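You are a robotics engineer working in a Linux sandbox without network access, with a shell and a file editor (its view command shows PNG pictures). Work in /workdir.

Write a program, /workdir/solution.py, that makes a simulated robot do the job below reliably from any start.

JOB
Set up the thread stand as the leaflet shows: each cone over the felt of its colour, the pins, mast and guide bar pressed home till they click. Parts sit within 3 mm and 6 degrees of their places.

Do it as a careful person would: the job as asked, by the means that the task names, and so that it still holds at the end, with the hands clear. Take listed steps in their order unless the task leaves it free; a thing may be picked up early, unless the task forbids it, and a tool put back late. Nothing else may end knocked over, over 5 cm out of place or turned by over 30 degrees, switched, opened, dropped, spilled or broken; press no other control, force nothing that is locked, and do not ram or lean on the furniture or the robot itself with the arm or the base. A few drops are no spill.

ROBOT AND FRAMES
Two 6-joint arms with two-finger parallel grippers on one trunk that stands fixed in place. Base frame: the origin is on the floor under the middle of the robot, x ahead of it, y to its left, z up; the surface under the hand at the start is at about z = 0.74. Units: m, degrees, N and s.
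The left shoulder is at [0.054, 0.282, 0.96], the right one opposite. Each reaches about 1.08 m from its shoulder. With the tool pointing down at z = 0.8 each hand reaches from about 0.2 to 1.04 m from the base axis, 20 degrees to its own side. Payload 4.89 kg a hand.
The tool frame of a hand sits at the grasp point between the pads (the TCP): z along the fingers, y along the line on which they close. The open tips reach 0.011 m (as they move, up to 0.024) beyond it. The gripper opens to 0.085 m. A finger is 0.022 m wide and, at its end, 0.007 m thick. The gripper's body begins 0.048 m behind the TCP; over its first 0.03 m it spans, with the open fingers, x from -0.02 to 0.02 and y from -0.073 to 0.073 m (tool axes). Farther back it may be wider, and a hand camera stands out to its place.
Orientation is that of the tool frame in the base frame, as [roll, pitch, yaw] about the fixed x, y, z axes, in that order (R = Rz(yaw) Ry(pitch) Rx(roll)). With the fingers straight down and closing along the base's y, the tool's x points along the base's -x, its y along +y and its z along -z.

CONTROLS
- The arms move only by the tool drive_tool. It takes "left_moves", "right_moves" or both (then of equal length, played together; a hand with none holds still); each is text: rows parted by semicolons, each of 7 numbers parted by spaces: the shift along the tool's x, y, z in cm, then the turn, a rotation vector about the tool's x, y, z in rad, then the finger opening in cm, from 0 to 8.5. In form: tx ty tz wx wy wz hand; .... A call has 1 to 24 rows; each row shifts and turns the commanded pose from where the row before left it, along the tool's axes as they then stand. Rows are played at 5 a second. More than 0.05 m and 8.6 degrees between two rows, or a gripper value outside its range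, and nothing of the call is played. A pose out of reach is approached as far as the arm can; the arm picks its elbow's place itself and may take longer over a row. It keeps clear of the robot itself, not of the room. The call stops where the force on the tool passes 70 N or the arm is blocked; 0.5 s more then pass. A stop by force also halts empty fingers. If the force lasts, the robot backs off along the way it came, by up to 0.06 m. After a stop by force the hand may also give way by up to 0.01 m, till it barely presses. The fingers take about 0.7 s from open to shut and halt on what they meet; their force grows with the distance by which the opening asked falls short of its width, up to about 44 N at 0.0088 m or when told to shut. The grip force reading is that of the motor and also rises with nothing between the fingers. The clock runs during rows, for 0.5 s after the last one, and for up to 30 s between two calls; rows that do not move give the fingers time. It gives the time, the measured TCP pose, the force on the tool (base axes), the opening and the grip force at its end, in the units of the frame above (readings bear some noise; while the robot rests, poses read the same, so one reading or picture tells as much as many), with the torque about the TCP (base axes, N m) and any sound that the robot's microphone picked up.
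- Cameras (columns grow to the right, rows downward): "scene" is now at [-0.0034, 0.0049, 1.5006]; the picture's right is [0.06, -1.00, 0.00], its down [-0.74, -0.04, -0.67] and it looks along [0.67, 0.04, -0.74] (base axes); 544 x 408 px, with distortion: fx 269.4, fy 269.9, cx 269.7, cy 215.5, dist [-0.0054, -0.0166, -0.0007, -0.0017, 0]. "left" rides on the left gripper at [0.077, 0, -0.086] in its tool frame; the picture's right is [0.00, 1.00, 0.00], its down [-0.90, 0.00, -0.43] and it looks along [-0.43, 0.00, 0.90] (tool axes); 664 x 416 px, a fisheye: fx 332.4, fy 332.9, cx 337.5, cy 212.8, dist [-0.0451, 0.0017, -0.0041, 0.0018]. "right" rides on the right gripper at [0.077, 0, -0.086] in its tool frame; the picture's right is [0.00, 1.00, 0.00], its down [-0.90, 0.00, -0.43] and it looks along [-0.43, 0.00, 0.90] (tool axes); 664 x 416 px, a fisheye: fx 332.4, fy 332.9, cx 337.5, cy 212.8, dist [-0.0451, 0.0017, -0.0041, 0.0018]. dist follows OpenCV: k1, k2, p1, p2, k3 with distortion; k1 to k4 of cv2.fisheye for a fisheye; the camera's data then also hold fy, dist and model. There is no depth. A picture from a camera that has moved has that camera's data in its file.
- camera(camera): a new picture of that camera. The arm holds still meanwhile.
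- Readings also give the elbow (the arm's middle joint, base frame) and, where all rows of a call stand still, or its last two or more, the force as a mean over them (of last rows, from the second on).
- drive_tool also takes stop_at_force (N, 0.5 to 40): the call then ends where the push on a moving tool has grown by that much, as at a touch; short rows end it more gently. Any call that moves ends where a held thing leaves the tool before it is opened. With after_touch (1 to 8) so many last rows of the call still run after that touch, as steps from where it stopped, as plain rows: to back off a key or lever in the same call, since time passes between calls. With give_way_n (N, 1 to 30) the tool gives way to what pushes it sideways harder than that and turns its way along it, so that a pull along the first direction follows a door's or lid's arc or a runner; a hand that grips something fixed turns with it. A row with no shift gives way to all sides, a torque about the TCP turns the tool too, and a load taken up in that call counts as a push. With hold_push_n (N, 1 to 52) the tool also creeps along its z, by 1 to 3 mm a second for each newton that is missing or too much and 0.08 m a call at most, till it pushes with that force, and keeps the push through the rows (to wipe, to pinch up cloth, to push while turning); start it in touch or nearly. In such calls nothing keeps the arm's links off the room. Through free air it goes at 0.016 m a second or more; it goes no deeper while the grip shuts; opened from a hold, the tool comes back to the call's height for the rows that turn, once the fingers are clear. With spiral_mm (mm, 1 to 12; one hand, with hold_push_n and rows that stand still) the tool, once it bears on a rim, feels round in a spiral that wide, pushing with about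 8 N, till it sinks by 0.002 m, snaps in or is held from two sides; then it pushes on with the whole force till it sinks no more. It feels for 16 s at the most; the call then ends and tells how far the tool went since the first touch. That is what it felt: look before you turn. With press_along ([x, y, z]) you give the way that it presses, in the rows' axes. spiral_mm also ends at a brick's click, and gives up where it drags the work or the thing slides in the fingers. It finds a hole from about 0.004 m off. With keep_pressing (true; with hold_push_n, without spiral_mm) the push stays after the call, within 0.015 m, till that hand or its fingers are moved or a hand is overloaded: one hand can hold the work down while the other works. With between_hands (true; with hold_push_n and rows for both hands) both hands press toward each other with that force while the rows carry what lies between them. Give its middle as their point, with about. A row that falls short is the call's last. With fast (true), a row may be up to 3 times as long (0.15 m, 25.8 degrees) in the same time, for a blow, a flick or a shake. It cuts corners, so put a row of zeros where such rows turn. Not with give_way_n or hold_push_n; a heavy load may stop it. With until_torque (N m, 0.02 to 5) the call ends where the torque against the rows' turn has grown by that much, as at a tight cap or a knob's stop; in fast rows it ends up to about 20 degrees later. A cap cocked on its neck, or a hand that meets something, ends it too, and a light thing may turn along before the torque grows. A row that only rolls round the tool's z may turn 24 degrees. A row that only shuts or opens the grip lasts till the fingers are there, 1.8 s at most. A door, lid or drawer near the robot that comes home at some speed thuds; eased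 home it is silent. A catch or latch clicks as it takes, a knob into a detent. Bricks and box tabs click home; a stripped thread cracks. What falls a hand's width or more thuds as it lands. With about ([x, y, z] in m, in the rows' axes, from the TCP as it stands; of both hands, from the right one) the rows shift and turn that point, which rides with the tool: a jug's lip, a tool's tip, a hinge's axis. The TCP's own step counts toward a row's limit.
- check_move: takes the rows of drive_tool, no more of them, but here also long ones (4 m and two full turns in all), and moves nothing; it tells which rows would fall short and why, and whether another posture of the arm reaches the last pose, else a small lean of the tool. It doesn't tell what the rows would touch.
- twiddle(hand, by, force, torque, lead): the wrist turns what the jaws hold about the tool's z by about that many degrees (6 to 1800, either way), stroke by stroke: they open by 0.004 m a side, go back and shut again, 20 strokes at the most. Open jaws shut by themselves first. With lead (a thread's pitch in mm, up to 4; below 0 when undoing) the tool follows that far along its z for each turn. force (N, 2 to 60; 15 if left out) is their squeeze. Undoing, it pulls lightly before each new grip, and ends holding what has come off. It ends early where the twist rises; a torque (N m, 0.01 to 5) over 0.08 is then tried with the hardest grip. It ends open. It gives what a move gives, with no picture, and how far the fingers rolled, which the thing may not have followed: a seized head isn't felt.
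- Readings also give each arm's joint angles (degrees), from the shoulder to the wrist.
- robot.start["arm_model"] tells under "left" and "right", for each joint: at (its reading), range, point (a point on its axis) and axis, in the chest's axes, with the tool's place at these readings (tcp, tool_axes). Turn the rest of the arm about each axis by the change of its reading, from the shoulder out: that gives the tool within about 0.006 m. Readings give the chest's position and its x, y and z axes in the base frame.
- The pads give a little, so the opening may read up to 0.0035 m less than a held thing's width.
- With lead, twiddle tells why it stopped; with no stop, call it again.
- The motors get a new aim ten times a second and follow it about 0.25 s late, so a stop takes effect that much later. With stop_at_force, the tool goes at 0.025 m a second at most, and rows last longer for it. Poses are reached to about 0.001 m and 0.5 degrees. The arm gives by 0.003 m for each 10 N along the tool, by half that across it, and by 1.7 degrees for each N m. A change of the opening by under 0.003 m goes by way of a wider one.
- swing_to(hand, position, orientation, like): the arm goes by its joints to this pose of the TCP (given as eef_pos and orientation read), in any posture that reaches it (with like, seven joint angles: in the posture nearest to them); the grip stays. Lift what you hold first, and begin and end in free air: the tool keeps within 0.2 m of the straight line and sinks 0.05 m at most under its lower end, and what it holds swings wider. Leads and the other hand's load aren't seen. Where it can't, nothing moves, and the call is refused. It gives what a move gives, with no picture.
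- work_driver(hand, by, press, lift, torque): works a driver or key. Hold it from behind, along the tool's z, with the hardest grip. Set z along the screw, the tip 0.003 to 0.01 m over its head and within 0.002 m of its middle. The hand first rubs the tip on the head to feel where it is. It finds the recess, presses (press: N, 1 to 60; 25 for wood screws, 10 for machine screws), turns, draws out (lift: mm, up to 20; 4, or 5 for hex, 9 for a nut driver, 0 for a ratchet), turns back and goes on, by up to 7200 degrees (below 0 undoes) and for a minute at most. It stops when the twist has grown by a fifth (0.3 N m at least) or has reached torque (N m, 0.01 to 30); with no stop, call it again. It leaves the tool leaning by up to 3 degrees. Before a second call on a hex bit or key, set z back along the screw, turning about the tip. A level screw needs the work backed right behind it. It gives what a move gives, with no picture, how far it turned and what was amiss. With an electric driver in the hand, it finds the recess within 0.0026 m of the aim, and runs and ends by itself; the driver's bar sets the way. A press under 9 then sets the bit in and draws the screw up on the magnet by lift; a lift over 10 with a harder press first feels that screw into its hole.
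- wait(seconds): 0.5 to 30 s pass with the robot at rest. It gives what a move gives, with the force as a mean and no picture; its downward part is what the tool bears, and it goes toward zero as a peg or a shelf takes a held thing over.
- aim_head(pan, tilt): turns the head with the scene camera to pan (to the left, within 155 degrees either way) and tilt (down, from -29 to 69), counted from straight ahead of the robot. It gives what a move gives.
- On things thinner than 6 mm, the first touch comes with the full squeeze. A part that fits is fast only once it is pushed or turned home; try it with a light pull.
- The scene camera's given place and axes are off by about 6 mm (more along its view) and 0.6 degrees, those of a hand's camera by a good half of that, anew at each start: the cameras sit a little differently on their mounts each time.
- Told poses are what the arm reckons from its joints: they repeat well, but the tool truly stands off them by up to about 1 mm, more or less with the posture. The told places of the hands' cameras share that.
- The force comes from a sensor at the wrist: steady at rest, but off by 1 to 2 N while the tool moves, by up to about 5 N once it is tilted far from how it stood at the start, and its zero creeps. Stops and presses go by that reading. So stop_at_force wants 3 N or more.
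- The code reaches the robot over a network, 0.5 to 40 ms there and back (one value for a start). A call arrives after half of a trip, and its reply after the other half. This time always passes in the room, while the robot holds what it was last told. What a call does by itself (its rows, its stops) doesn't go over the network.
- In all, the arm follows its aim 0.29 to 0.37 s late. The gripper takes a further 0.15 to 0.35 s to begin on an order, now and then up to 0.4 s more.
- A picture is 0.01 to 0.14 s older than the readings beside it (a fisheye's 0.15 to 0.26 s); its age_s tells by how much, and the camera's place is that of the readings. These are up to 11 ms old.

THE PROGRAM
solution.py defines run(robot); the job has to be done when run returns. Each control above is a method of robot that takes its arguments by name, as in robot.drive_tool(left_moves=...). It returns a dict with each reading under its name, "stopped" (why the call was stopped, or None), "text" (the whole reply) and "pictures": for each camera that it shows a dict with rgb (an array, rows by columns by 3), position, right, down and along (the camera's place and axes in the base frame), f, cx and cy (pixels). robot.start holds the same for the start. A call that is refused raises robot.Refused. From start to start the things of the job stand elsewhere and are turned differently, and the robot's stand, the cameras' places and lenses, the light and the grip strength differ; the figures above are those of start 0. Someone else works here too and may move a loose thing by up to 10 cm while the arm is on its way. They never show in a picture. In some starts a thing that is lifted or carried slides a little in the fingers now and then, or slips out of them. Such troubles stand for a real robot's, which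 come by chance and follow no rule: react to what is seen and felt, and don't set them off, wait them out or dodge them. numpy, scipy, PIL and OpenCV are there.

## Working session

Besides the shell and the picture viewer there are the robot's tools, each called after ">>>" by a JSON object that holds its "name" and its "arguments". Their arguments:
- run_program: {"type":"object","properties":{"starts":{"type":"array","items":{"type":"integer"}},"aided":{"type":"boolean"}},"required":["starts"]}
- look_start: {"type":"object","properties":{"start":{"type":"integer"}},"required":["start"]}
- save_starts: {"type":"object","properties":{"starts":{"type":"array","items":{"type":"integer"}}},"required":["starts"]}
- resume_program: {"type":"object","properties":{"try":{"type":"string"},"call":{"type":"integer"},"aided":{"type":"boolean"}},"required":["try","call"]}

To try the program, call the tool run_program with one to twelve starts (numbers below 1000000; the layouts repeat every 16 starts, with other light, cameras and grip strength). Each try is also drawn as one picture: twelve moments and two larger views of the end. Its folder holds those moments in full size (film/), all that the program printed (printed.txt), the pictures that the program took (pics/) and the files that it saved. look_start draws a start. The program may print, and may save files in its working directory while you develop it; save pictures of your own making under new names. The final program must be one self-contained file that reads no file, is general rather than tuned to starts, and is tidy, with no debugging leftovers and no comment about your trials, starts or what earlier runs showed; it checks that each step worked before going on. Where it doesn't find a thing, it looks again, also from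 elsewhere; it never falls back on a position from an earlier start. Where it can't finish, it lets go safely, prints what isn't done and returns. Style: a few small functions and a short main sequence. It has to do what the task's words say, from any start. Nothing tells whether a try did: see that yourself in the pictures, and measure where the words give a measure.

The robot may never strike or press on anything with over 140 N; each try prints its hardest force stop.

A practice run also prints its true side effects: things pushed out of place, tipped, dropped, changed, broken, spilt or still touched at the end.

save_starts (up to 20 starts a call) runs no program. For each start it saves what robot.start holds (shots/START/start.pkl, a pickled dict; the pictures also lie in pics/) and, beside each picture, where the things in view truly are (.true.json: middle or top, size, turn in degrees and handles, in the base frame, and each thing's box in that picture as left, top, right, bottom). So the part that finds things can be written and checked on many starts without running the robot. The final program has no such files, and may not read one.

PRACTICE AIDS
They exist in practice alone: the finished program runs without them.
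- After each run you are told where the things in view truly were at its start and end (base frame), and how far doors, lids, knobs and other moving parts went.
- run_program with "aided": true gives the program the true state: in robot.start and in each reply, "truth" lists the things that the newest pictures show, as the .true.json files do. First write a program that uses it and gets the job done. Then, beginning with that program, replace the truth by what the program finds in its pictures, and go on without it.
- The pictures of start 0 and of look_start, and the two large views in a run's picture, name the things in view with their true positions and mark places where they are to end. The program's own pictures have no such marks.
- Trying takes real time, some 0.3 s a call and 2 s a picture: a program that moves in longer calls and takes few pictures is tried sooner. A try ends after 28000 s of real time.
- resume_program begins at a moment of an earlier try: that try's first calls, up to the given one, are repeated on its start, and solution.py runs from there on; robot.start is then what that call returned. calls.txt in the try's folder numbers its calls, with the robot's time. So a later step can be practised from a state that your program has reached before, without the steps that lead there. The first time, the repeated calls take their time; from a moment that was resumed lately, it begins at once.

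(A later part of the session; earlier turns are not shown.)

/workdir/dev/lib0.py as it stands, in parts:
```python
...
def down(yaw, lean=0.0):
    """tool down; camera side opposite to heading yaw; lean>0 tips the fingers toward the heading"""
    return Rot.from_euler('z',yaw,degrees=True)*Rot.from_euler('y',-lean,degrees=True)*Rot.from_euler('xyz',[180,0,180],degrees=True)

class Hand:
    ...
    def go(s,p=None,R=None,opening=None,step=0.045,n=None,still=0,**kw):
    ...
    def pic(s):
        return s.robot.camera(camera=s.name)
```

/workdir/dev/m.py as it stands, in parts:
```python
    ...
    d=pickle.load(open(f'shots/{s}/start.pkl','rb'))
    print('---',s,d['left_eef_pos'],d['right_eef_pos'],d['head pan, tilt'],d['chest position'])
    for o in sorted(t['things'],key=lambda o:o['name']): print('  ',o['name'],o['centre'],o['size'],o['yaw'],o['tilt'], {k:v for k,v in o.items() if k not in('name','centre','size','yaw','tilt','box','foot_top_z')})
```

View /workdir/dev/a.png

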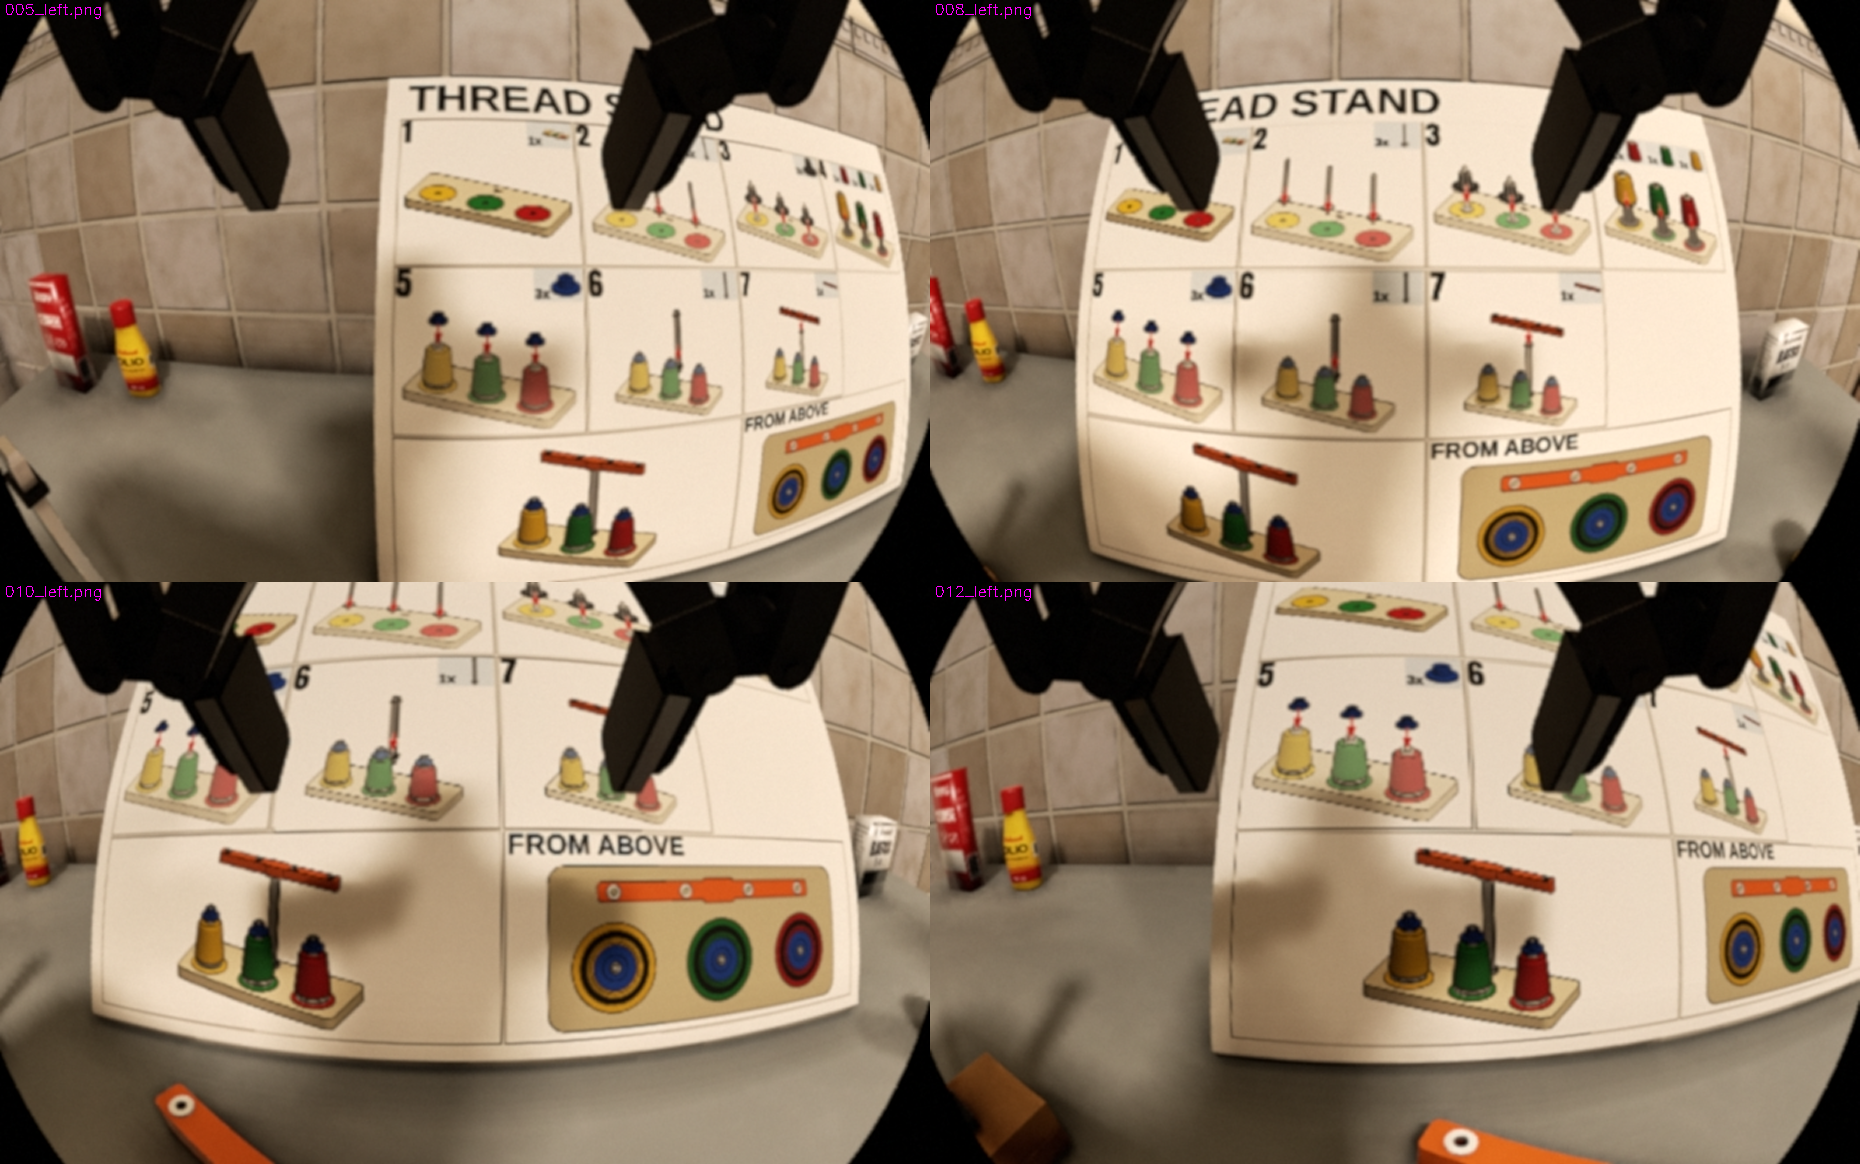

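View /workdir/dev/b.png

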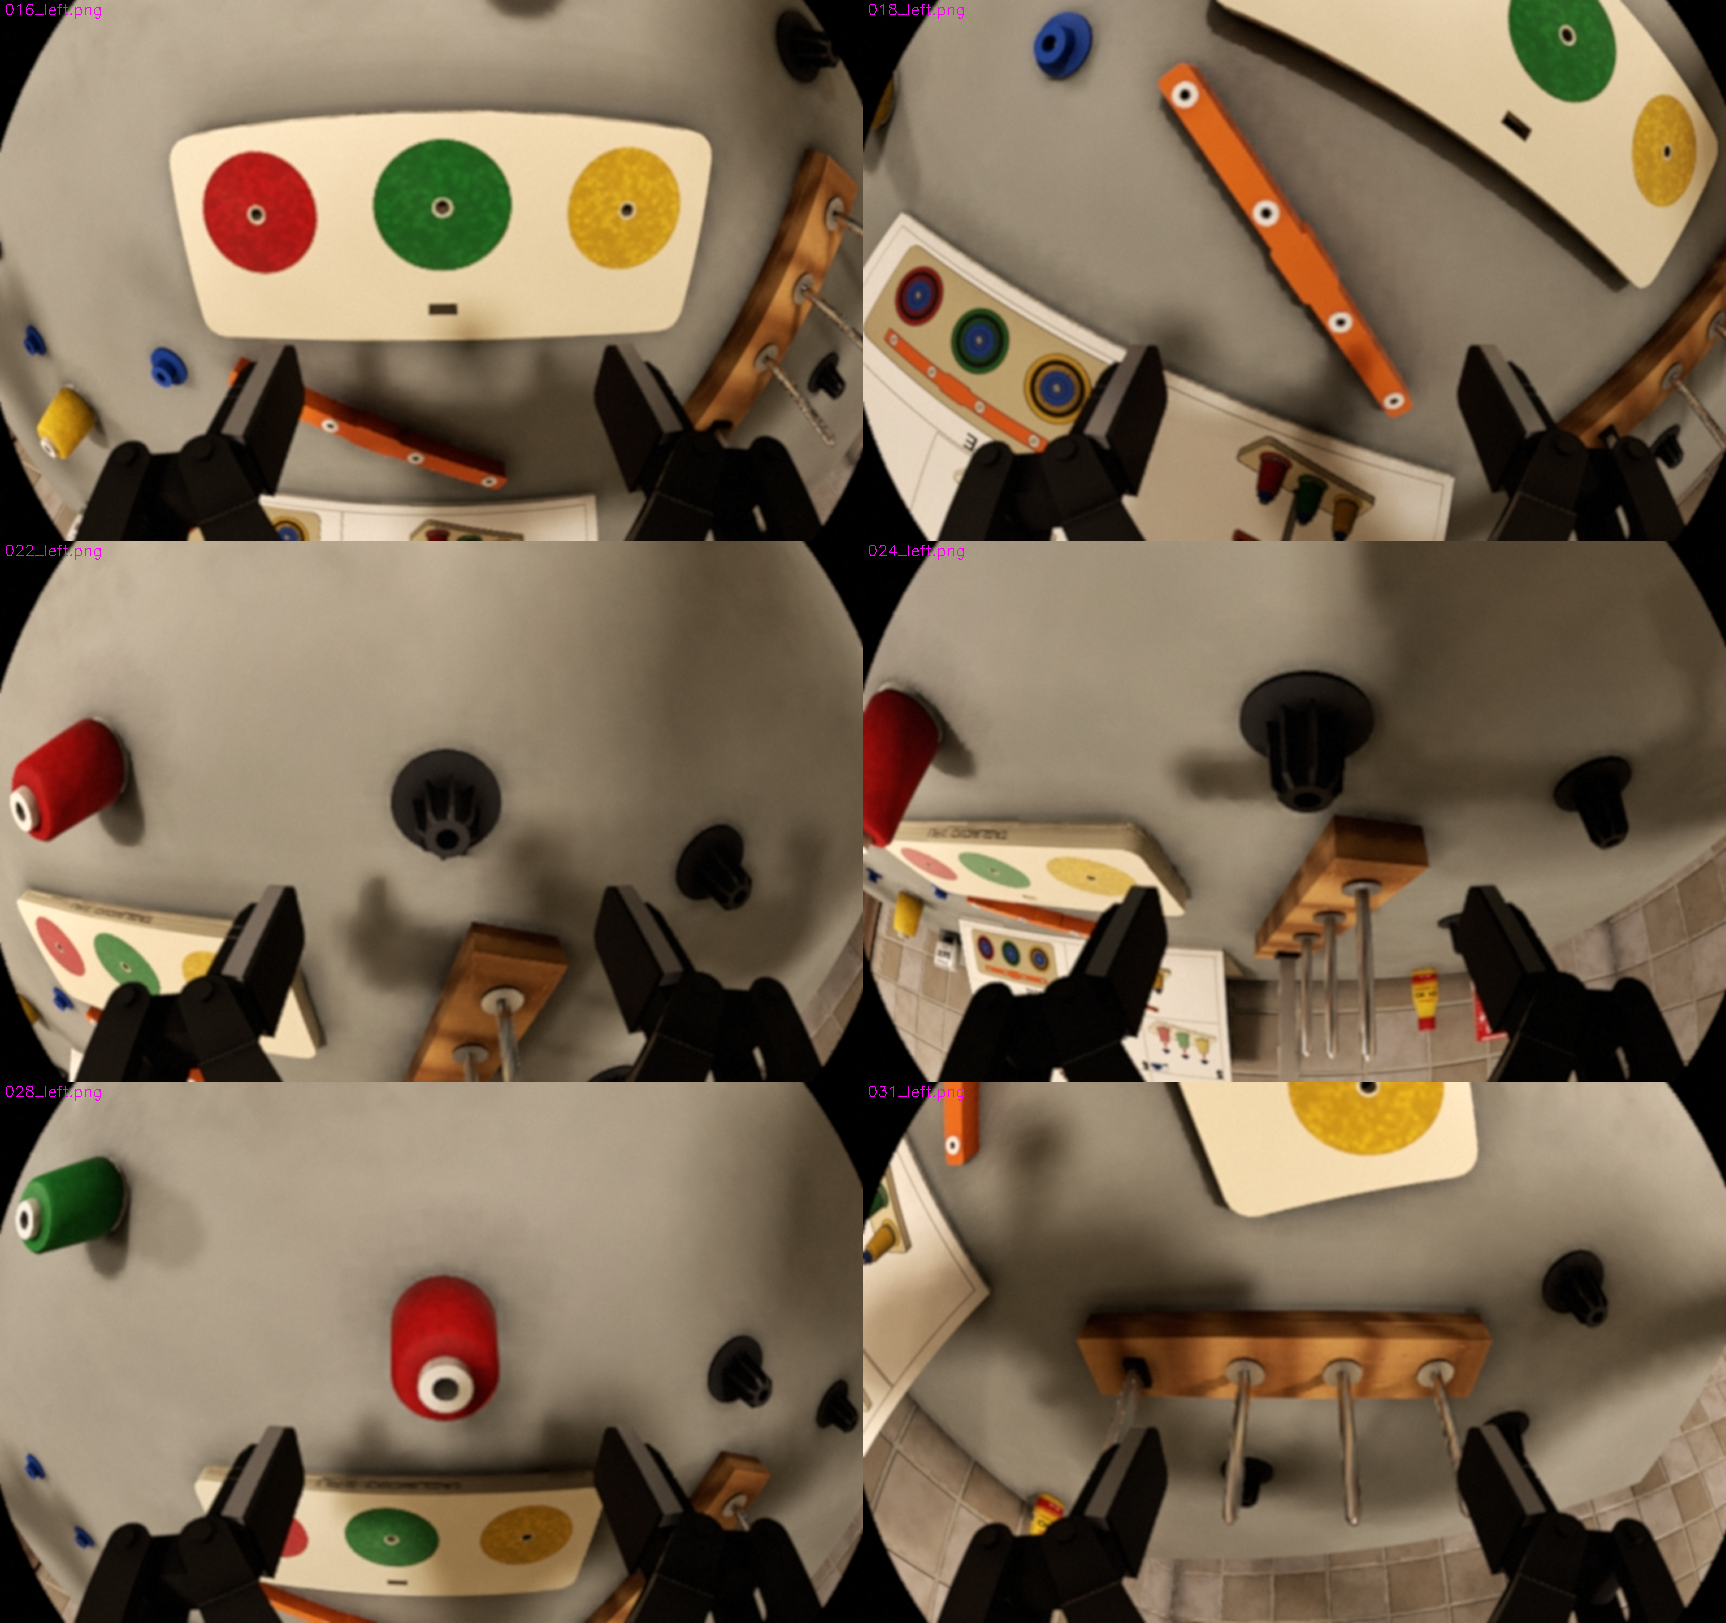

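View /workdir/dev/c.png

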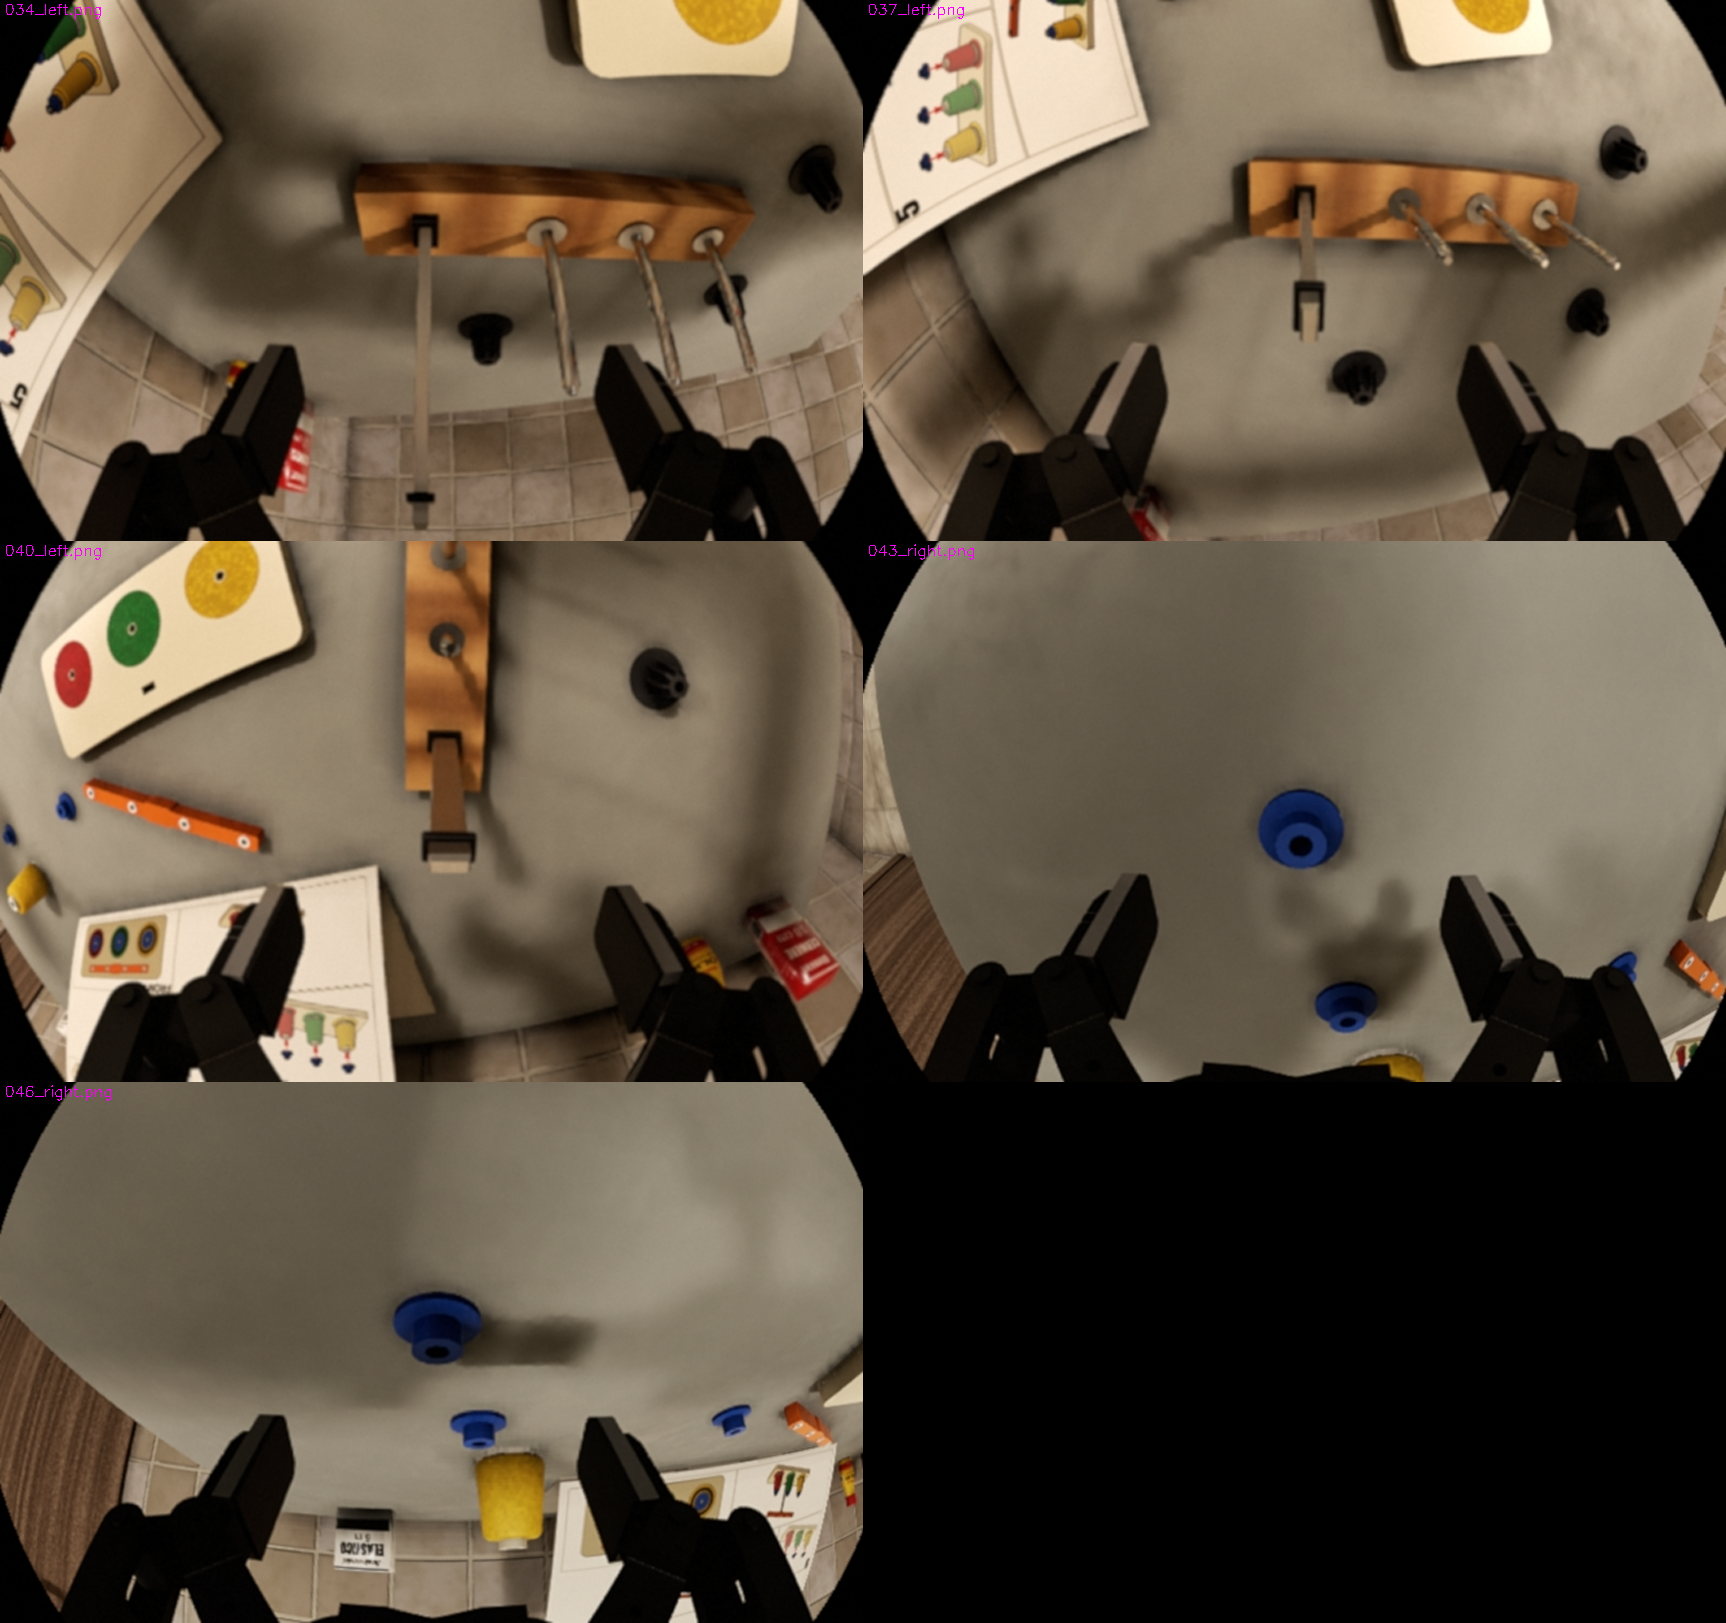

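```bash
cd /workdir; cat > dev/geo.py <<'E'
import numpy as np, cv2, json
def load(f):
    d=json.load(open(f.replace('.png','.json')))
    d={k:(np.array(v) if isinstance(v,list) else v) for k,v in d.items()}
    d['rgb']=cv2.imread(f)[:,:,::-1].copy(); return d
def project(c,P):
    q=(np.asarray(P,float)-c['position'])@np.array([c['right'],c['down'],c['along']]).T
    k=c['dist']
    if c['model']=='fisheye':
        r=np.hypot(q[...,0],q[...,1])+1e-12; t=np.arctan2(r,q[...,2])
        s=t*(1+k[0]*t**2+k[1]*t**4+k[2]*t**6+k[3]*t**8)/r
        x,y=q[...,0]*s,q[...,1]*s
    else:
        a,b=q[...,0]/q[...,2],q[...,1]/q[...,2]; r2=a*a+b*b; s=1+k[0]*r2+k[1]*r2**2+k[4]*r2**3
        x=a*s+2*k[2]*a*b+k[3]*(r2+2*a*a); y=b*s+k[2]*(r2+2*b*b)+2*k[3]*a*b
    return np.stack([c['cx']+c['f']*x,c['cy']+c['fy']*y],-1)
def plane(c,o,u,v,w,h,res):
    a=np.arange(-w/2,w/2,res); b=np.arange(-h/2,h/2,res)
    P=np.array(o)+a[None,:,None]*np.array(u)+b[:,None,None]*np.array(v)
    m=project(c,P).astype(np.float32)
    return cv2.remap(c['rgb'],m[...,0],m[...,1],cv2.INTER_CUBIC)
def grid(im,res,step=0.01,gain=1.0):
    im=(255*(im/255.)**(1/gain)).astype(np.uint8)[:,:,::-1].copy(); h,w=im.shape[:2]; o=im.copy()
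    n=step/res
    for k in range(-100,100):
        x=int(round(w/2+k*n)); y=int(round(h/2+k*n))
        col=(0,0,255) if k==0 else (255,255,0)
        if 0<=x<w: cv2.line(o,(x,0),(x,h),col,1)
        if 0<=y<h: cv2.line(o,(0,y),(w,y),col,1)
    return cv2.addWeighted(im,0.7,o,0.3,0)
def ax(deg): a=np.radians(deg); return np.array([np.cos(a),np.sin(a),0])
E
cat > dev/t.py <<'E'
import sys;sys.path.insert(0,'dev')
from geo import *
R='runs/002_start0/pics/'
a=grid(plane(load(R+'016_left.png'),[.695,.058,.758],ax(-89),-ax(1),.3,.13,.0002),.0002)
b=grid(plane(load(R+'018_left.png'),[.833,.015,.756],ax(-119),-ax(-29),.3,.04,.0002),.0002)
c=grid(plane(load(R+'037_left.png'),[.753,.286,.765],ax(-14),-ax(76),.3,.07,.0002),.0002)
cv2.imwrite('dev/a.png',np.vstack([a,b,c]))
Z=np.array([0,0,-1.])
ims=[grid(plane(load(R+'034_left.png'),[.835,.264,.83],ax(-14),Z,.05,.2,.0002),.0002,gain=1.5),
grid(plane(load(R+'031_left.png'),[.719,.294,.83],ax(-14),Z,.05,.2,.0002),.0002,gain=1.5),
grid(plane(load(R+'040_left.png'),[.835,.264,.83],ax(-104),Z,.05,.2,.0002),.0002,gain=1.5),
grid(plane(load(R+'024_left.png'),[.565,.278,.83],ax(-90),Z,.07,.2,.0002),.0002,gain=2),
grid(plane(load(R+'046_right.png'),[.69,-.341,.83],ax(-90),Z,.05,.2,.0002),.0002,gain=1.5),
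grid(plane(load(R+'046_right.png'),[.86,-.289,.83],ax(-80),Z,.07,.2,.0002),.0002,gain=1.5)]
cv2.imwrite('dev/b.png',np.hstack(ims))
E
python3 dev/t.py
```

```text
(no output)
```

View /workdir/dev/a.png

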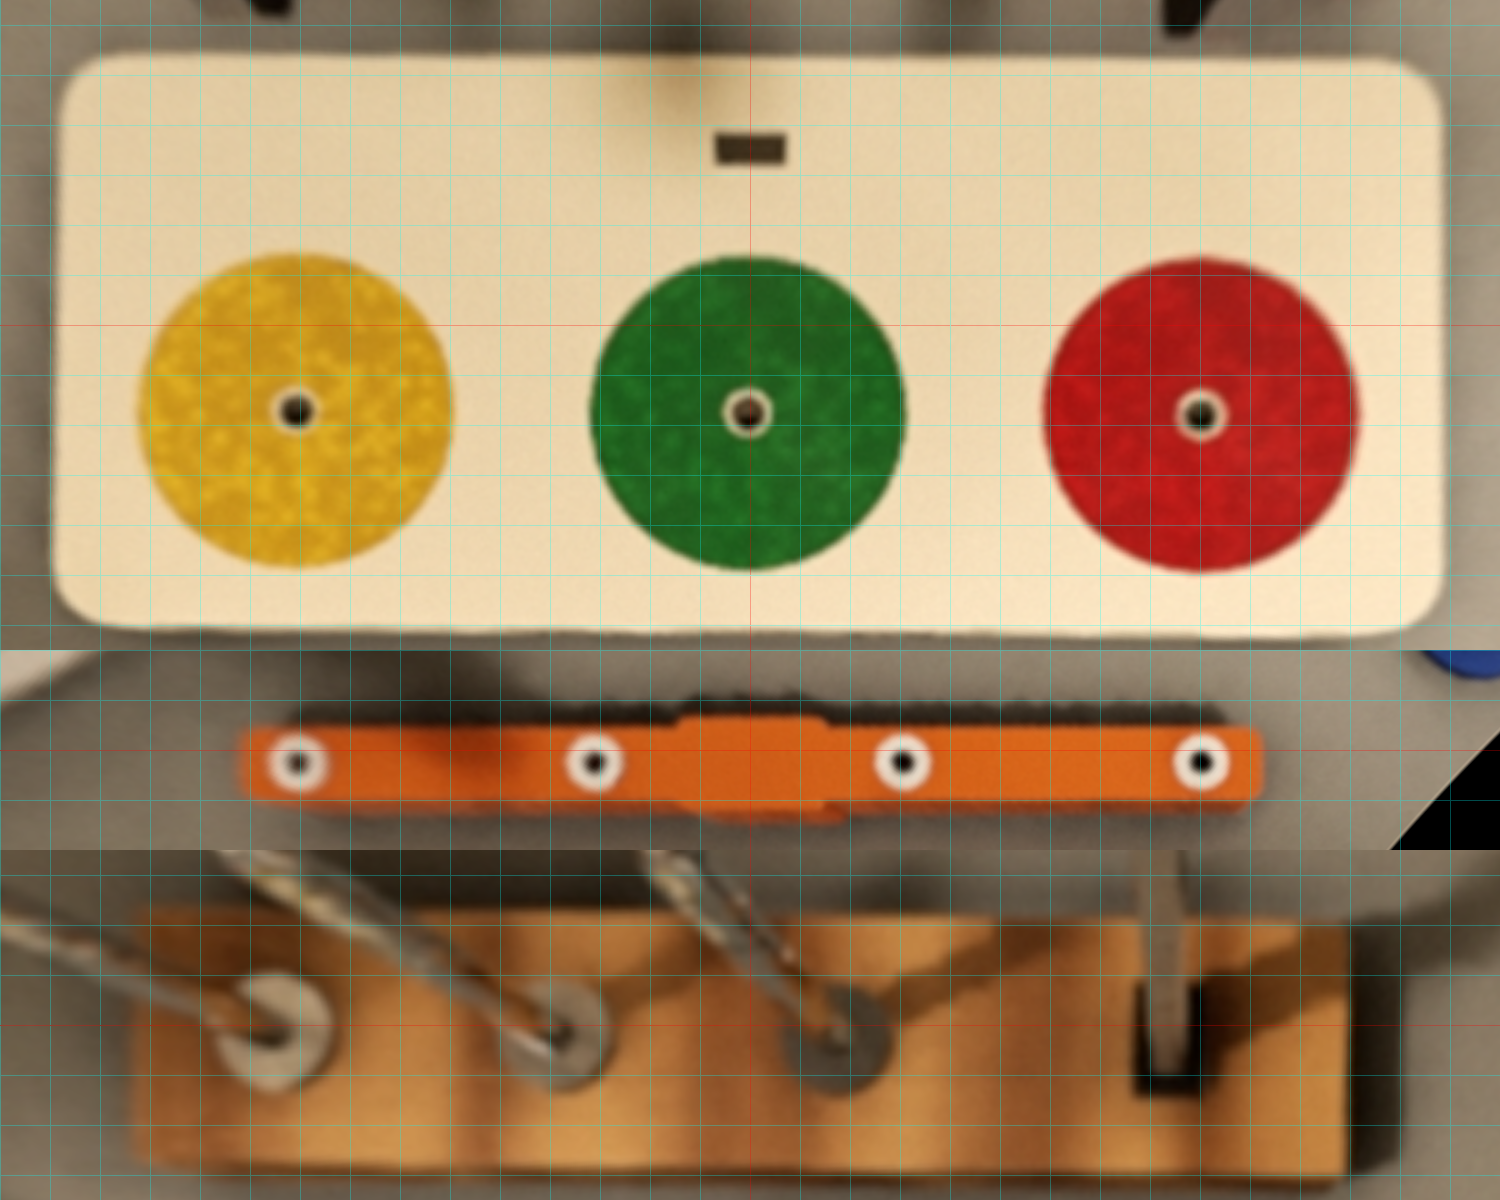

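View /workdir/dev/b.png

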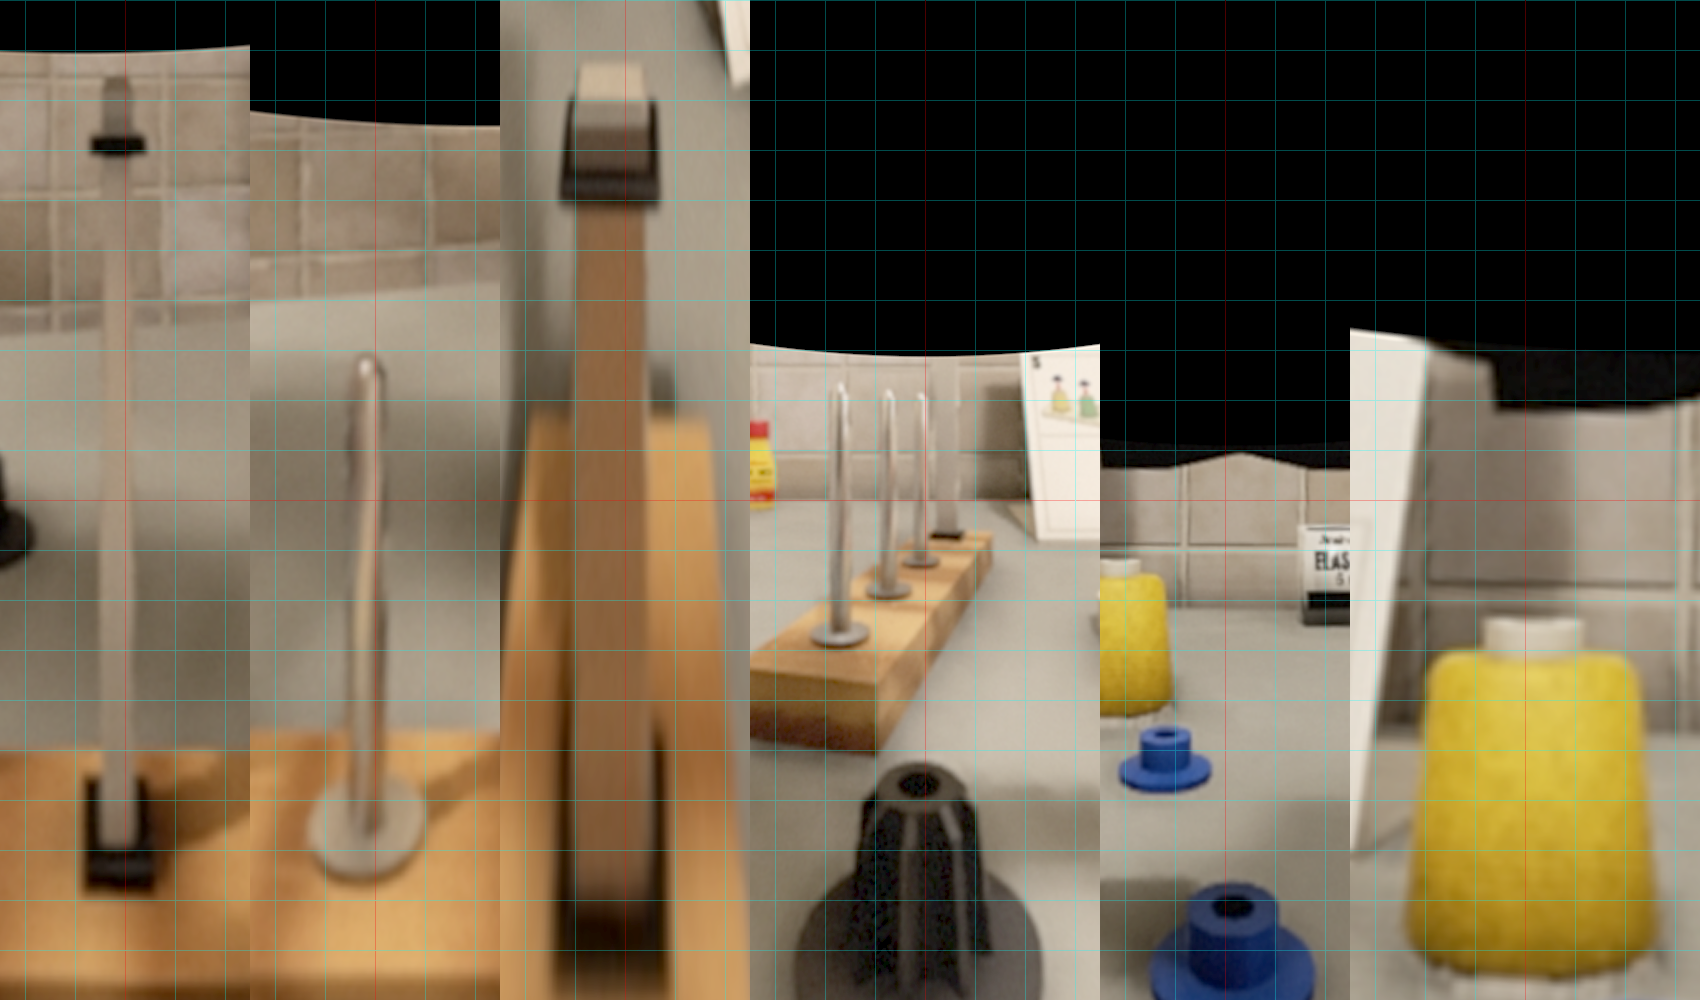

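```bash
cd /workdir; cat dev/lib0.py > solution.py; cat >> solution.py <<'E'

def ax(deg): a=np.radians(deg); return np.array([np.cos(a),np.sin(a),0])
def short(h,r,tag):
    extra=[l for l in r['text'].split('\n') if not l.startswith(('left_','right_','chest','head','clock','left joints','right joints'))]
    print(tag,np.round(h.pm,4),'F',h.f,'gap',h.gap,r[h.name+'_grip_force'],'|',r['stopped'],extra,{k:v for k,v in r.items() if not k.startswith(('left','right','chest','head','clock','text','pictures','stopped','truth'))})
def run(robot):
    L=Hand(robot,'left'); Rr=Hand(robot,'right')
    T=robot.start['truth']; print(type(T), T if not isinstance(T,list) else T[0])
    if isinstance(T,dict): T=T['things']
    def get(n): return [t for t in T if n in t['name']]
    def tell(r,n):
        t=r['truth']; t=t['things'] if isinstance(t,dict) else t
        print('   truth',[(o['centre'],o['yaw'],o['tilt']) for o in t if n in o['name']])
    b=get('stand base')[0]; u=ax(b['yaw']); v=ax(b['yaw']+90); c=np.array(b['centre'])*[1,1,0]
    holes=[c+u*s*0.088-v*0.016 for s in(-1,0,1)]; slot=c+v*0.036
    Z=np.array([0,0,1.])
    Rr.go([0.45,-0.5,1.05])
    def pick(h,t,z,yaw,op,top):
        p=np.array(t['centre'])*[1,1,0]
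        h.go(h.p*[1,1,0]+Z*max(top,h.p[2])); h.go(p+Z*top,down(yaw),op); h.go(p+Z*(z+0.04)); h.pic()
        r=h.go(p+Z*z,step=0.02); short(h,r,'at')
        r=h.go(opening=0); short(h,r,'shut')
        r=h.go(p+Z*(z+0.025),step=0.008); short(h,r,'lift')
        r=h.go(p+Z*top); short(h,r,'up'); tell(h.pic(),t['name'])
    for i,t in enumerate(get('spool pin')):
        pick(L,t,0.845,-14,4,0.97)
        L.go(holes[i]+Z*0.97,down(0)); L.go(holes[i]+Z*0.856); tell(L.pic(),'spool pin')
        if i==0:
            r=L.go(holes[i]+Z*0.835,stop_at_force=4,step=0.003); short(L,r,'touch')
            r=L.go(n=1,still=3,hold_push_n=25,spiral_mm=4); short(L,r,'spiral'); print(r['text'])
        elif i==1:
            for k in range(14):
                r=L.go(L.p-Z*0.0015,still=2); short(L,r,'step')
                if L.f[2]>30: break
        else:
            r=L.go(n=1,still=3,hold_push_n=25,spiral_mm=4); short(L,r,'spiral')
        tell(L.pic(),'spool pin')
        L.p=L.pm.copy()
        r=L.go(L.p+Z*0.002,still=2); short(L,r,'pull')
        L.go(opening=3); L.go(L.p*[1,1,0]+Z*0.97); tell(L.pic(),'spool pin')
    for i,t in enumerate(get('holder')):
        pick(L,t,0.785,0,5.5,0.93)
        L.go(holes[i]+Z*0.93,down(0)); L.go(holes[i]+Z*0.902); tell(L.pic(),'holder')
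        r=L.go(holes[i]+Z*0.795,stop_at_force=4,step=0.01); short(L,r,'touch')
        if L.pm[2]>0.87:
            r=L.go(n=1,still=3,hold_push_n=5,spiral_mm=4); short(L,r,'spiral')
            r=L.go(L.p*[1,1,0]+Z*0.795,stop_at_force=4,step=0.01); short(L,r,'touch')
        L.go(opening=4.5); L.go(L.p*[1,1,0]+Z*0.93); tell(L.pic(),'holder')
    L.go([0.5,0.45,1.05])
    for i,n in enumerate(['yellow','green','red']):
        h=Rr
        pick(h,get(n+' thread')[0],0.805,0,7.5,0.94)
        h.go(holes[i]+Z*0.94,down(0)); h.go(holes[i]+Z*0.922); tell(h.pic(),n+' thread')
        r=h.go(holes[i]+Z*0.815,stop_at_force=4,step=0.01); short(h,r,'touch')
        h.go(opening=6.5); h.go(h.p*[1,1,0]+Z*0.94); tell(h.pic(),n+' thread')
    for i,t in enumerate(get('cap')):
        h=Rr
        pick(h,t,0.769,0,4.5,0.92)
        h.go(holes[i]+Z*0.92,down(0)); h.go(holes[i]+Z*0.885); tell(h.pic(),'cap')
        r=h.go(holes[i]+Z*0.85,stop_at_force=4,step=0.01); short(h,r,'touch')
        if h.pm[2]>0.872:
            r=h.go(n=1,still=3,hold_push_n=5,spiral_mm=4); short(h,r,'spiral')
        h.go(opening=4); h.go(h.p*[1,1,0]+Z*0.92); tell(h.pic(),'cap')
    Rr.go([0.45,-0.5,1.05])
    t=get('mast')[0]
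    pick(L,t,0.882,t['yaw']+180,4,1.02)
    L.go(slot+Z*1.02,down(b['yaw']+180)); L.go(slot+Z*0.893); tell(L.pic(),'mast')
    r=L.go(slot+Z*0.87,stop_at_force=4,step=0.003); short(L,r,'touch')
    r=L.go(n=1,still=3,hold_push_n=25,spiral_mm=4); short(L,r,'spiral')
    L.go(opening=3); L.go(L.p*[1,1,0]+Z*0.97); tell(L.pic(),'mast')
    t=get('guide bar')[0]
    pick(L,t,0.767,t['yaw']+180,4.5,0.97)
    Rr.go([0.70,-0.12,0.90],down(90,60)); Rr.pic()
    L.go(slot+Z*0.97,down(b['yaw']+180)); L.go(slot+Z*0.94); tell(L.pic(),'guide bar'); Rr.pic()
    r=L.go(slot+Z*0.915,stop_at_force=4,step=0.003); short(L,r,'touch')
    r=L.go(n=1,still=3,hold_push_n=25,spiral_mm=4); short(L,r,'spiral')
    L.go(opening=4); L.go(L.p*[1,1,0]+Z*1.0); tell(L.pic(),'guide bar'); Rr.pic()
E
```

```text
(no output)
```

>>> {"name": "run_program", "arguments": {"starts": [0], "aided": true}}

```text
start 0: the program ran to its end; ended at 386 s after 257 calls; force stops 0; side effects: none; picture: runs/003_start0/film.png
truly, at the start (base frame, m): thread stand base middle [0.695, 0.058, 0.749], turned -89.0 degrees; black cone holder middle [0.826, 0.428, 0.757], turned -139.0 degrees; yellow thread cone middle [0.86, -0.289, 0.774], turned -164.0 degrees; blue spool cap middle [0.69, -0.341, 0.747], turned 16.0 degrees; black cone holder middle [0.565, 0.278, 0.757], turned -143.0 degrees; green thread cone middle [0.454, -0.112, 0.774], turned 33.0 degrees; blue spool cap middle [0.794, -0.134, 0.747], turned 12.0 degrees; black cone holder middle [0.599, 0.426, 0.757], turned -102.0 degrees; red thread cone middle [0.538, 0.09, 0.774], turned 180.0 degrees; blue spool cap middle [0.789, -0.317, 0.747], turned -66.0 degrees; spool pin middle [0.666, 0.308, 0.804], turned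 -104.0 degrees; spool pin middle [0.719, 0.294, 0.804], turned -104.0 degrees; spool pin middle [0.772, 0.281, 0.804], turned -104.0 degrees; flat mast middle [0.835, 0.264, 0.832], turned -104.0 degrees; orange guide bar middle [0.833, 0.015, 0.748], turned -119.0 degrees; wooden pin block middle [0.753, 0.286, 0.752], turned -104.0 degrees
truly, at the end (base frame, m): thread stand base middle [0.695, 0.058, 0.749], turned -89.0 degrees; black cone holder middle [0.677, 0.146, 0.775], turned -140.0 degrees; yellow thread cone middle [0.677, 0.146, 0.795], turned -163.0 degrees; blue spool cap middle [0.677, 0.146, 0.836], turned 17.0 degrees; black cone holder middle [0.613, 0.243, 0.757], turned -141.0 degrees; green thread cone middle [0.679, 0.058, 0.792], turned 32.0 degrees; blue spool cap middle [0.679, 0.058, 0.833], turned 12.0 degrees; black cone holder middle [0.682, -0.03, 0.778], turned -102.0 degrees; red thread cone middle [0.681, -0.03, 0.798], turned 180.0 degrees; blue spool cap middle [0.681, -0.03, 0.839], turned -67.0 degrees; spool pin middle [0.761, 0.141, 0.758], turned -82.0 degrees; spool pin middle [0.68, 0.058, 0.799], turned -79.0 degrees; spool pin middle [0.682, -0.03, 0.799], turned -91.0 degrees; flat mast middle [0.733, 0.059, 0.827], turned -89.0 degrees; orange guide bar middle [0.733, 0.059, 0.904], turned -89.0 degrees; wooden pin block middle [0.751, 0.286, 0.752], turned -104.0 degrees
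e [] {}
lift [0.8326 0.263  0.9082] F [-0.2 -0.5 -0.3] gap 0.0083 43.1 | None [] {}
up [0.8324 0.263  1.0208] F [-0.2 -0.1 -1.2] gap 0.0083 43.2 | None [] {}
   truth [([0.832, 0.264, 0.97], -104.0, 1)]
   truth [([0.729, 0.059, 0.843], -89.0, 1)]
touch [0.7286 0.0577 0.8892] F [-0.3 -0.4  0.1] gap 0.0083 42.6 | stopped in row 4 (left hand): the force on the tool changed by as much as was asked; the commanded pose now lies on the row's line, as far along as the tool got ["stopped in row 4 (left hand): the force on the tool changed by as much as was asked; the commanded pose now lies on the row's line, as far along as the tool got"] {}
spiral [0.7334 0.0561 0.8764] F [0.3 1.  0.1] gap 0.0083 43.1 | stopped in row 4 (left hand): it sank and bears again, or is held from two sides; the commanded pose is now the measured one ['the left tool went since the first touch: [0.0046, -0.0013, -0.0127]', 'heard: snap', 'stopped in row 4 (left hand): it sank and bears again, or is held from two sides; the commanded pose is now the measured one'] {'the left tool went since the first touch': [0.0046, -0.0013, -0.0127], 'heard': 'snap'}
   truth [([0.733, 0.059, 0.827], -89.0, 0)]
at [0.8333 0.0152 0.7672] F [-0.3  0.1  0.1] gap 0.0449 0.0 | None [] {}
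shut [0.8332 0.0152 0.767 ] F [-0.1 -0.2  0.4] gap 0.018 44.0 | None [] {}
lift [0.8331 0.0152 0.7914] F [-0.2  0.  -0.9] gap 0.018 43.6 | None [] {}
up [0.8328 0.015  0.969 ] F [-0.4 -0.8 -1. ] gap 0.018 44.0 | None [] {}
   truth [([0.833, 0.015, 0.95], -119.0, 0)]
   truth [([0.73, 0.059, 0.92], -89.0, 0)]
touch [0.731  0.0588 0.9343] F [0.2 0.3 1.4] gap 0.018 43.7 | stopped in row 4 (left hand): the force on the tool changed by as much as was asked; the commanded pose now lies on the row's line, as far along as the tool got ["stopped in row 4 (left hand): the force on the tool changed by as much as was asked; the commanded pose now lies on the row's line, as far along as the tool got"] {}
spiral [0.7341 0.0579 0.9235] F [-3.9  0.4  2.1] gap 0.018 44.1 | stopped in row 4 (left hand): it sank and bears again, or is held from two sides; the commanded pose is now the measured one ['the left tool went since the first touch: [0.0028, -0.0008, -0.0108]', 'heard: snap', 'stopped in row 4 (left hand): it sank and bears again, or is held from two sides; the commanded pose is now the measured one'] {'the left tool went since the first touch': [0.0028, -0.0008, -0.0108], 'heard': 'snap'}
   truth [([0.733, 0.059, 0.904], -89.0, 0)]
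```

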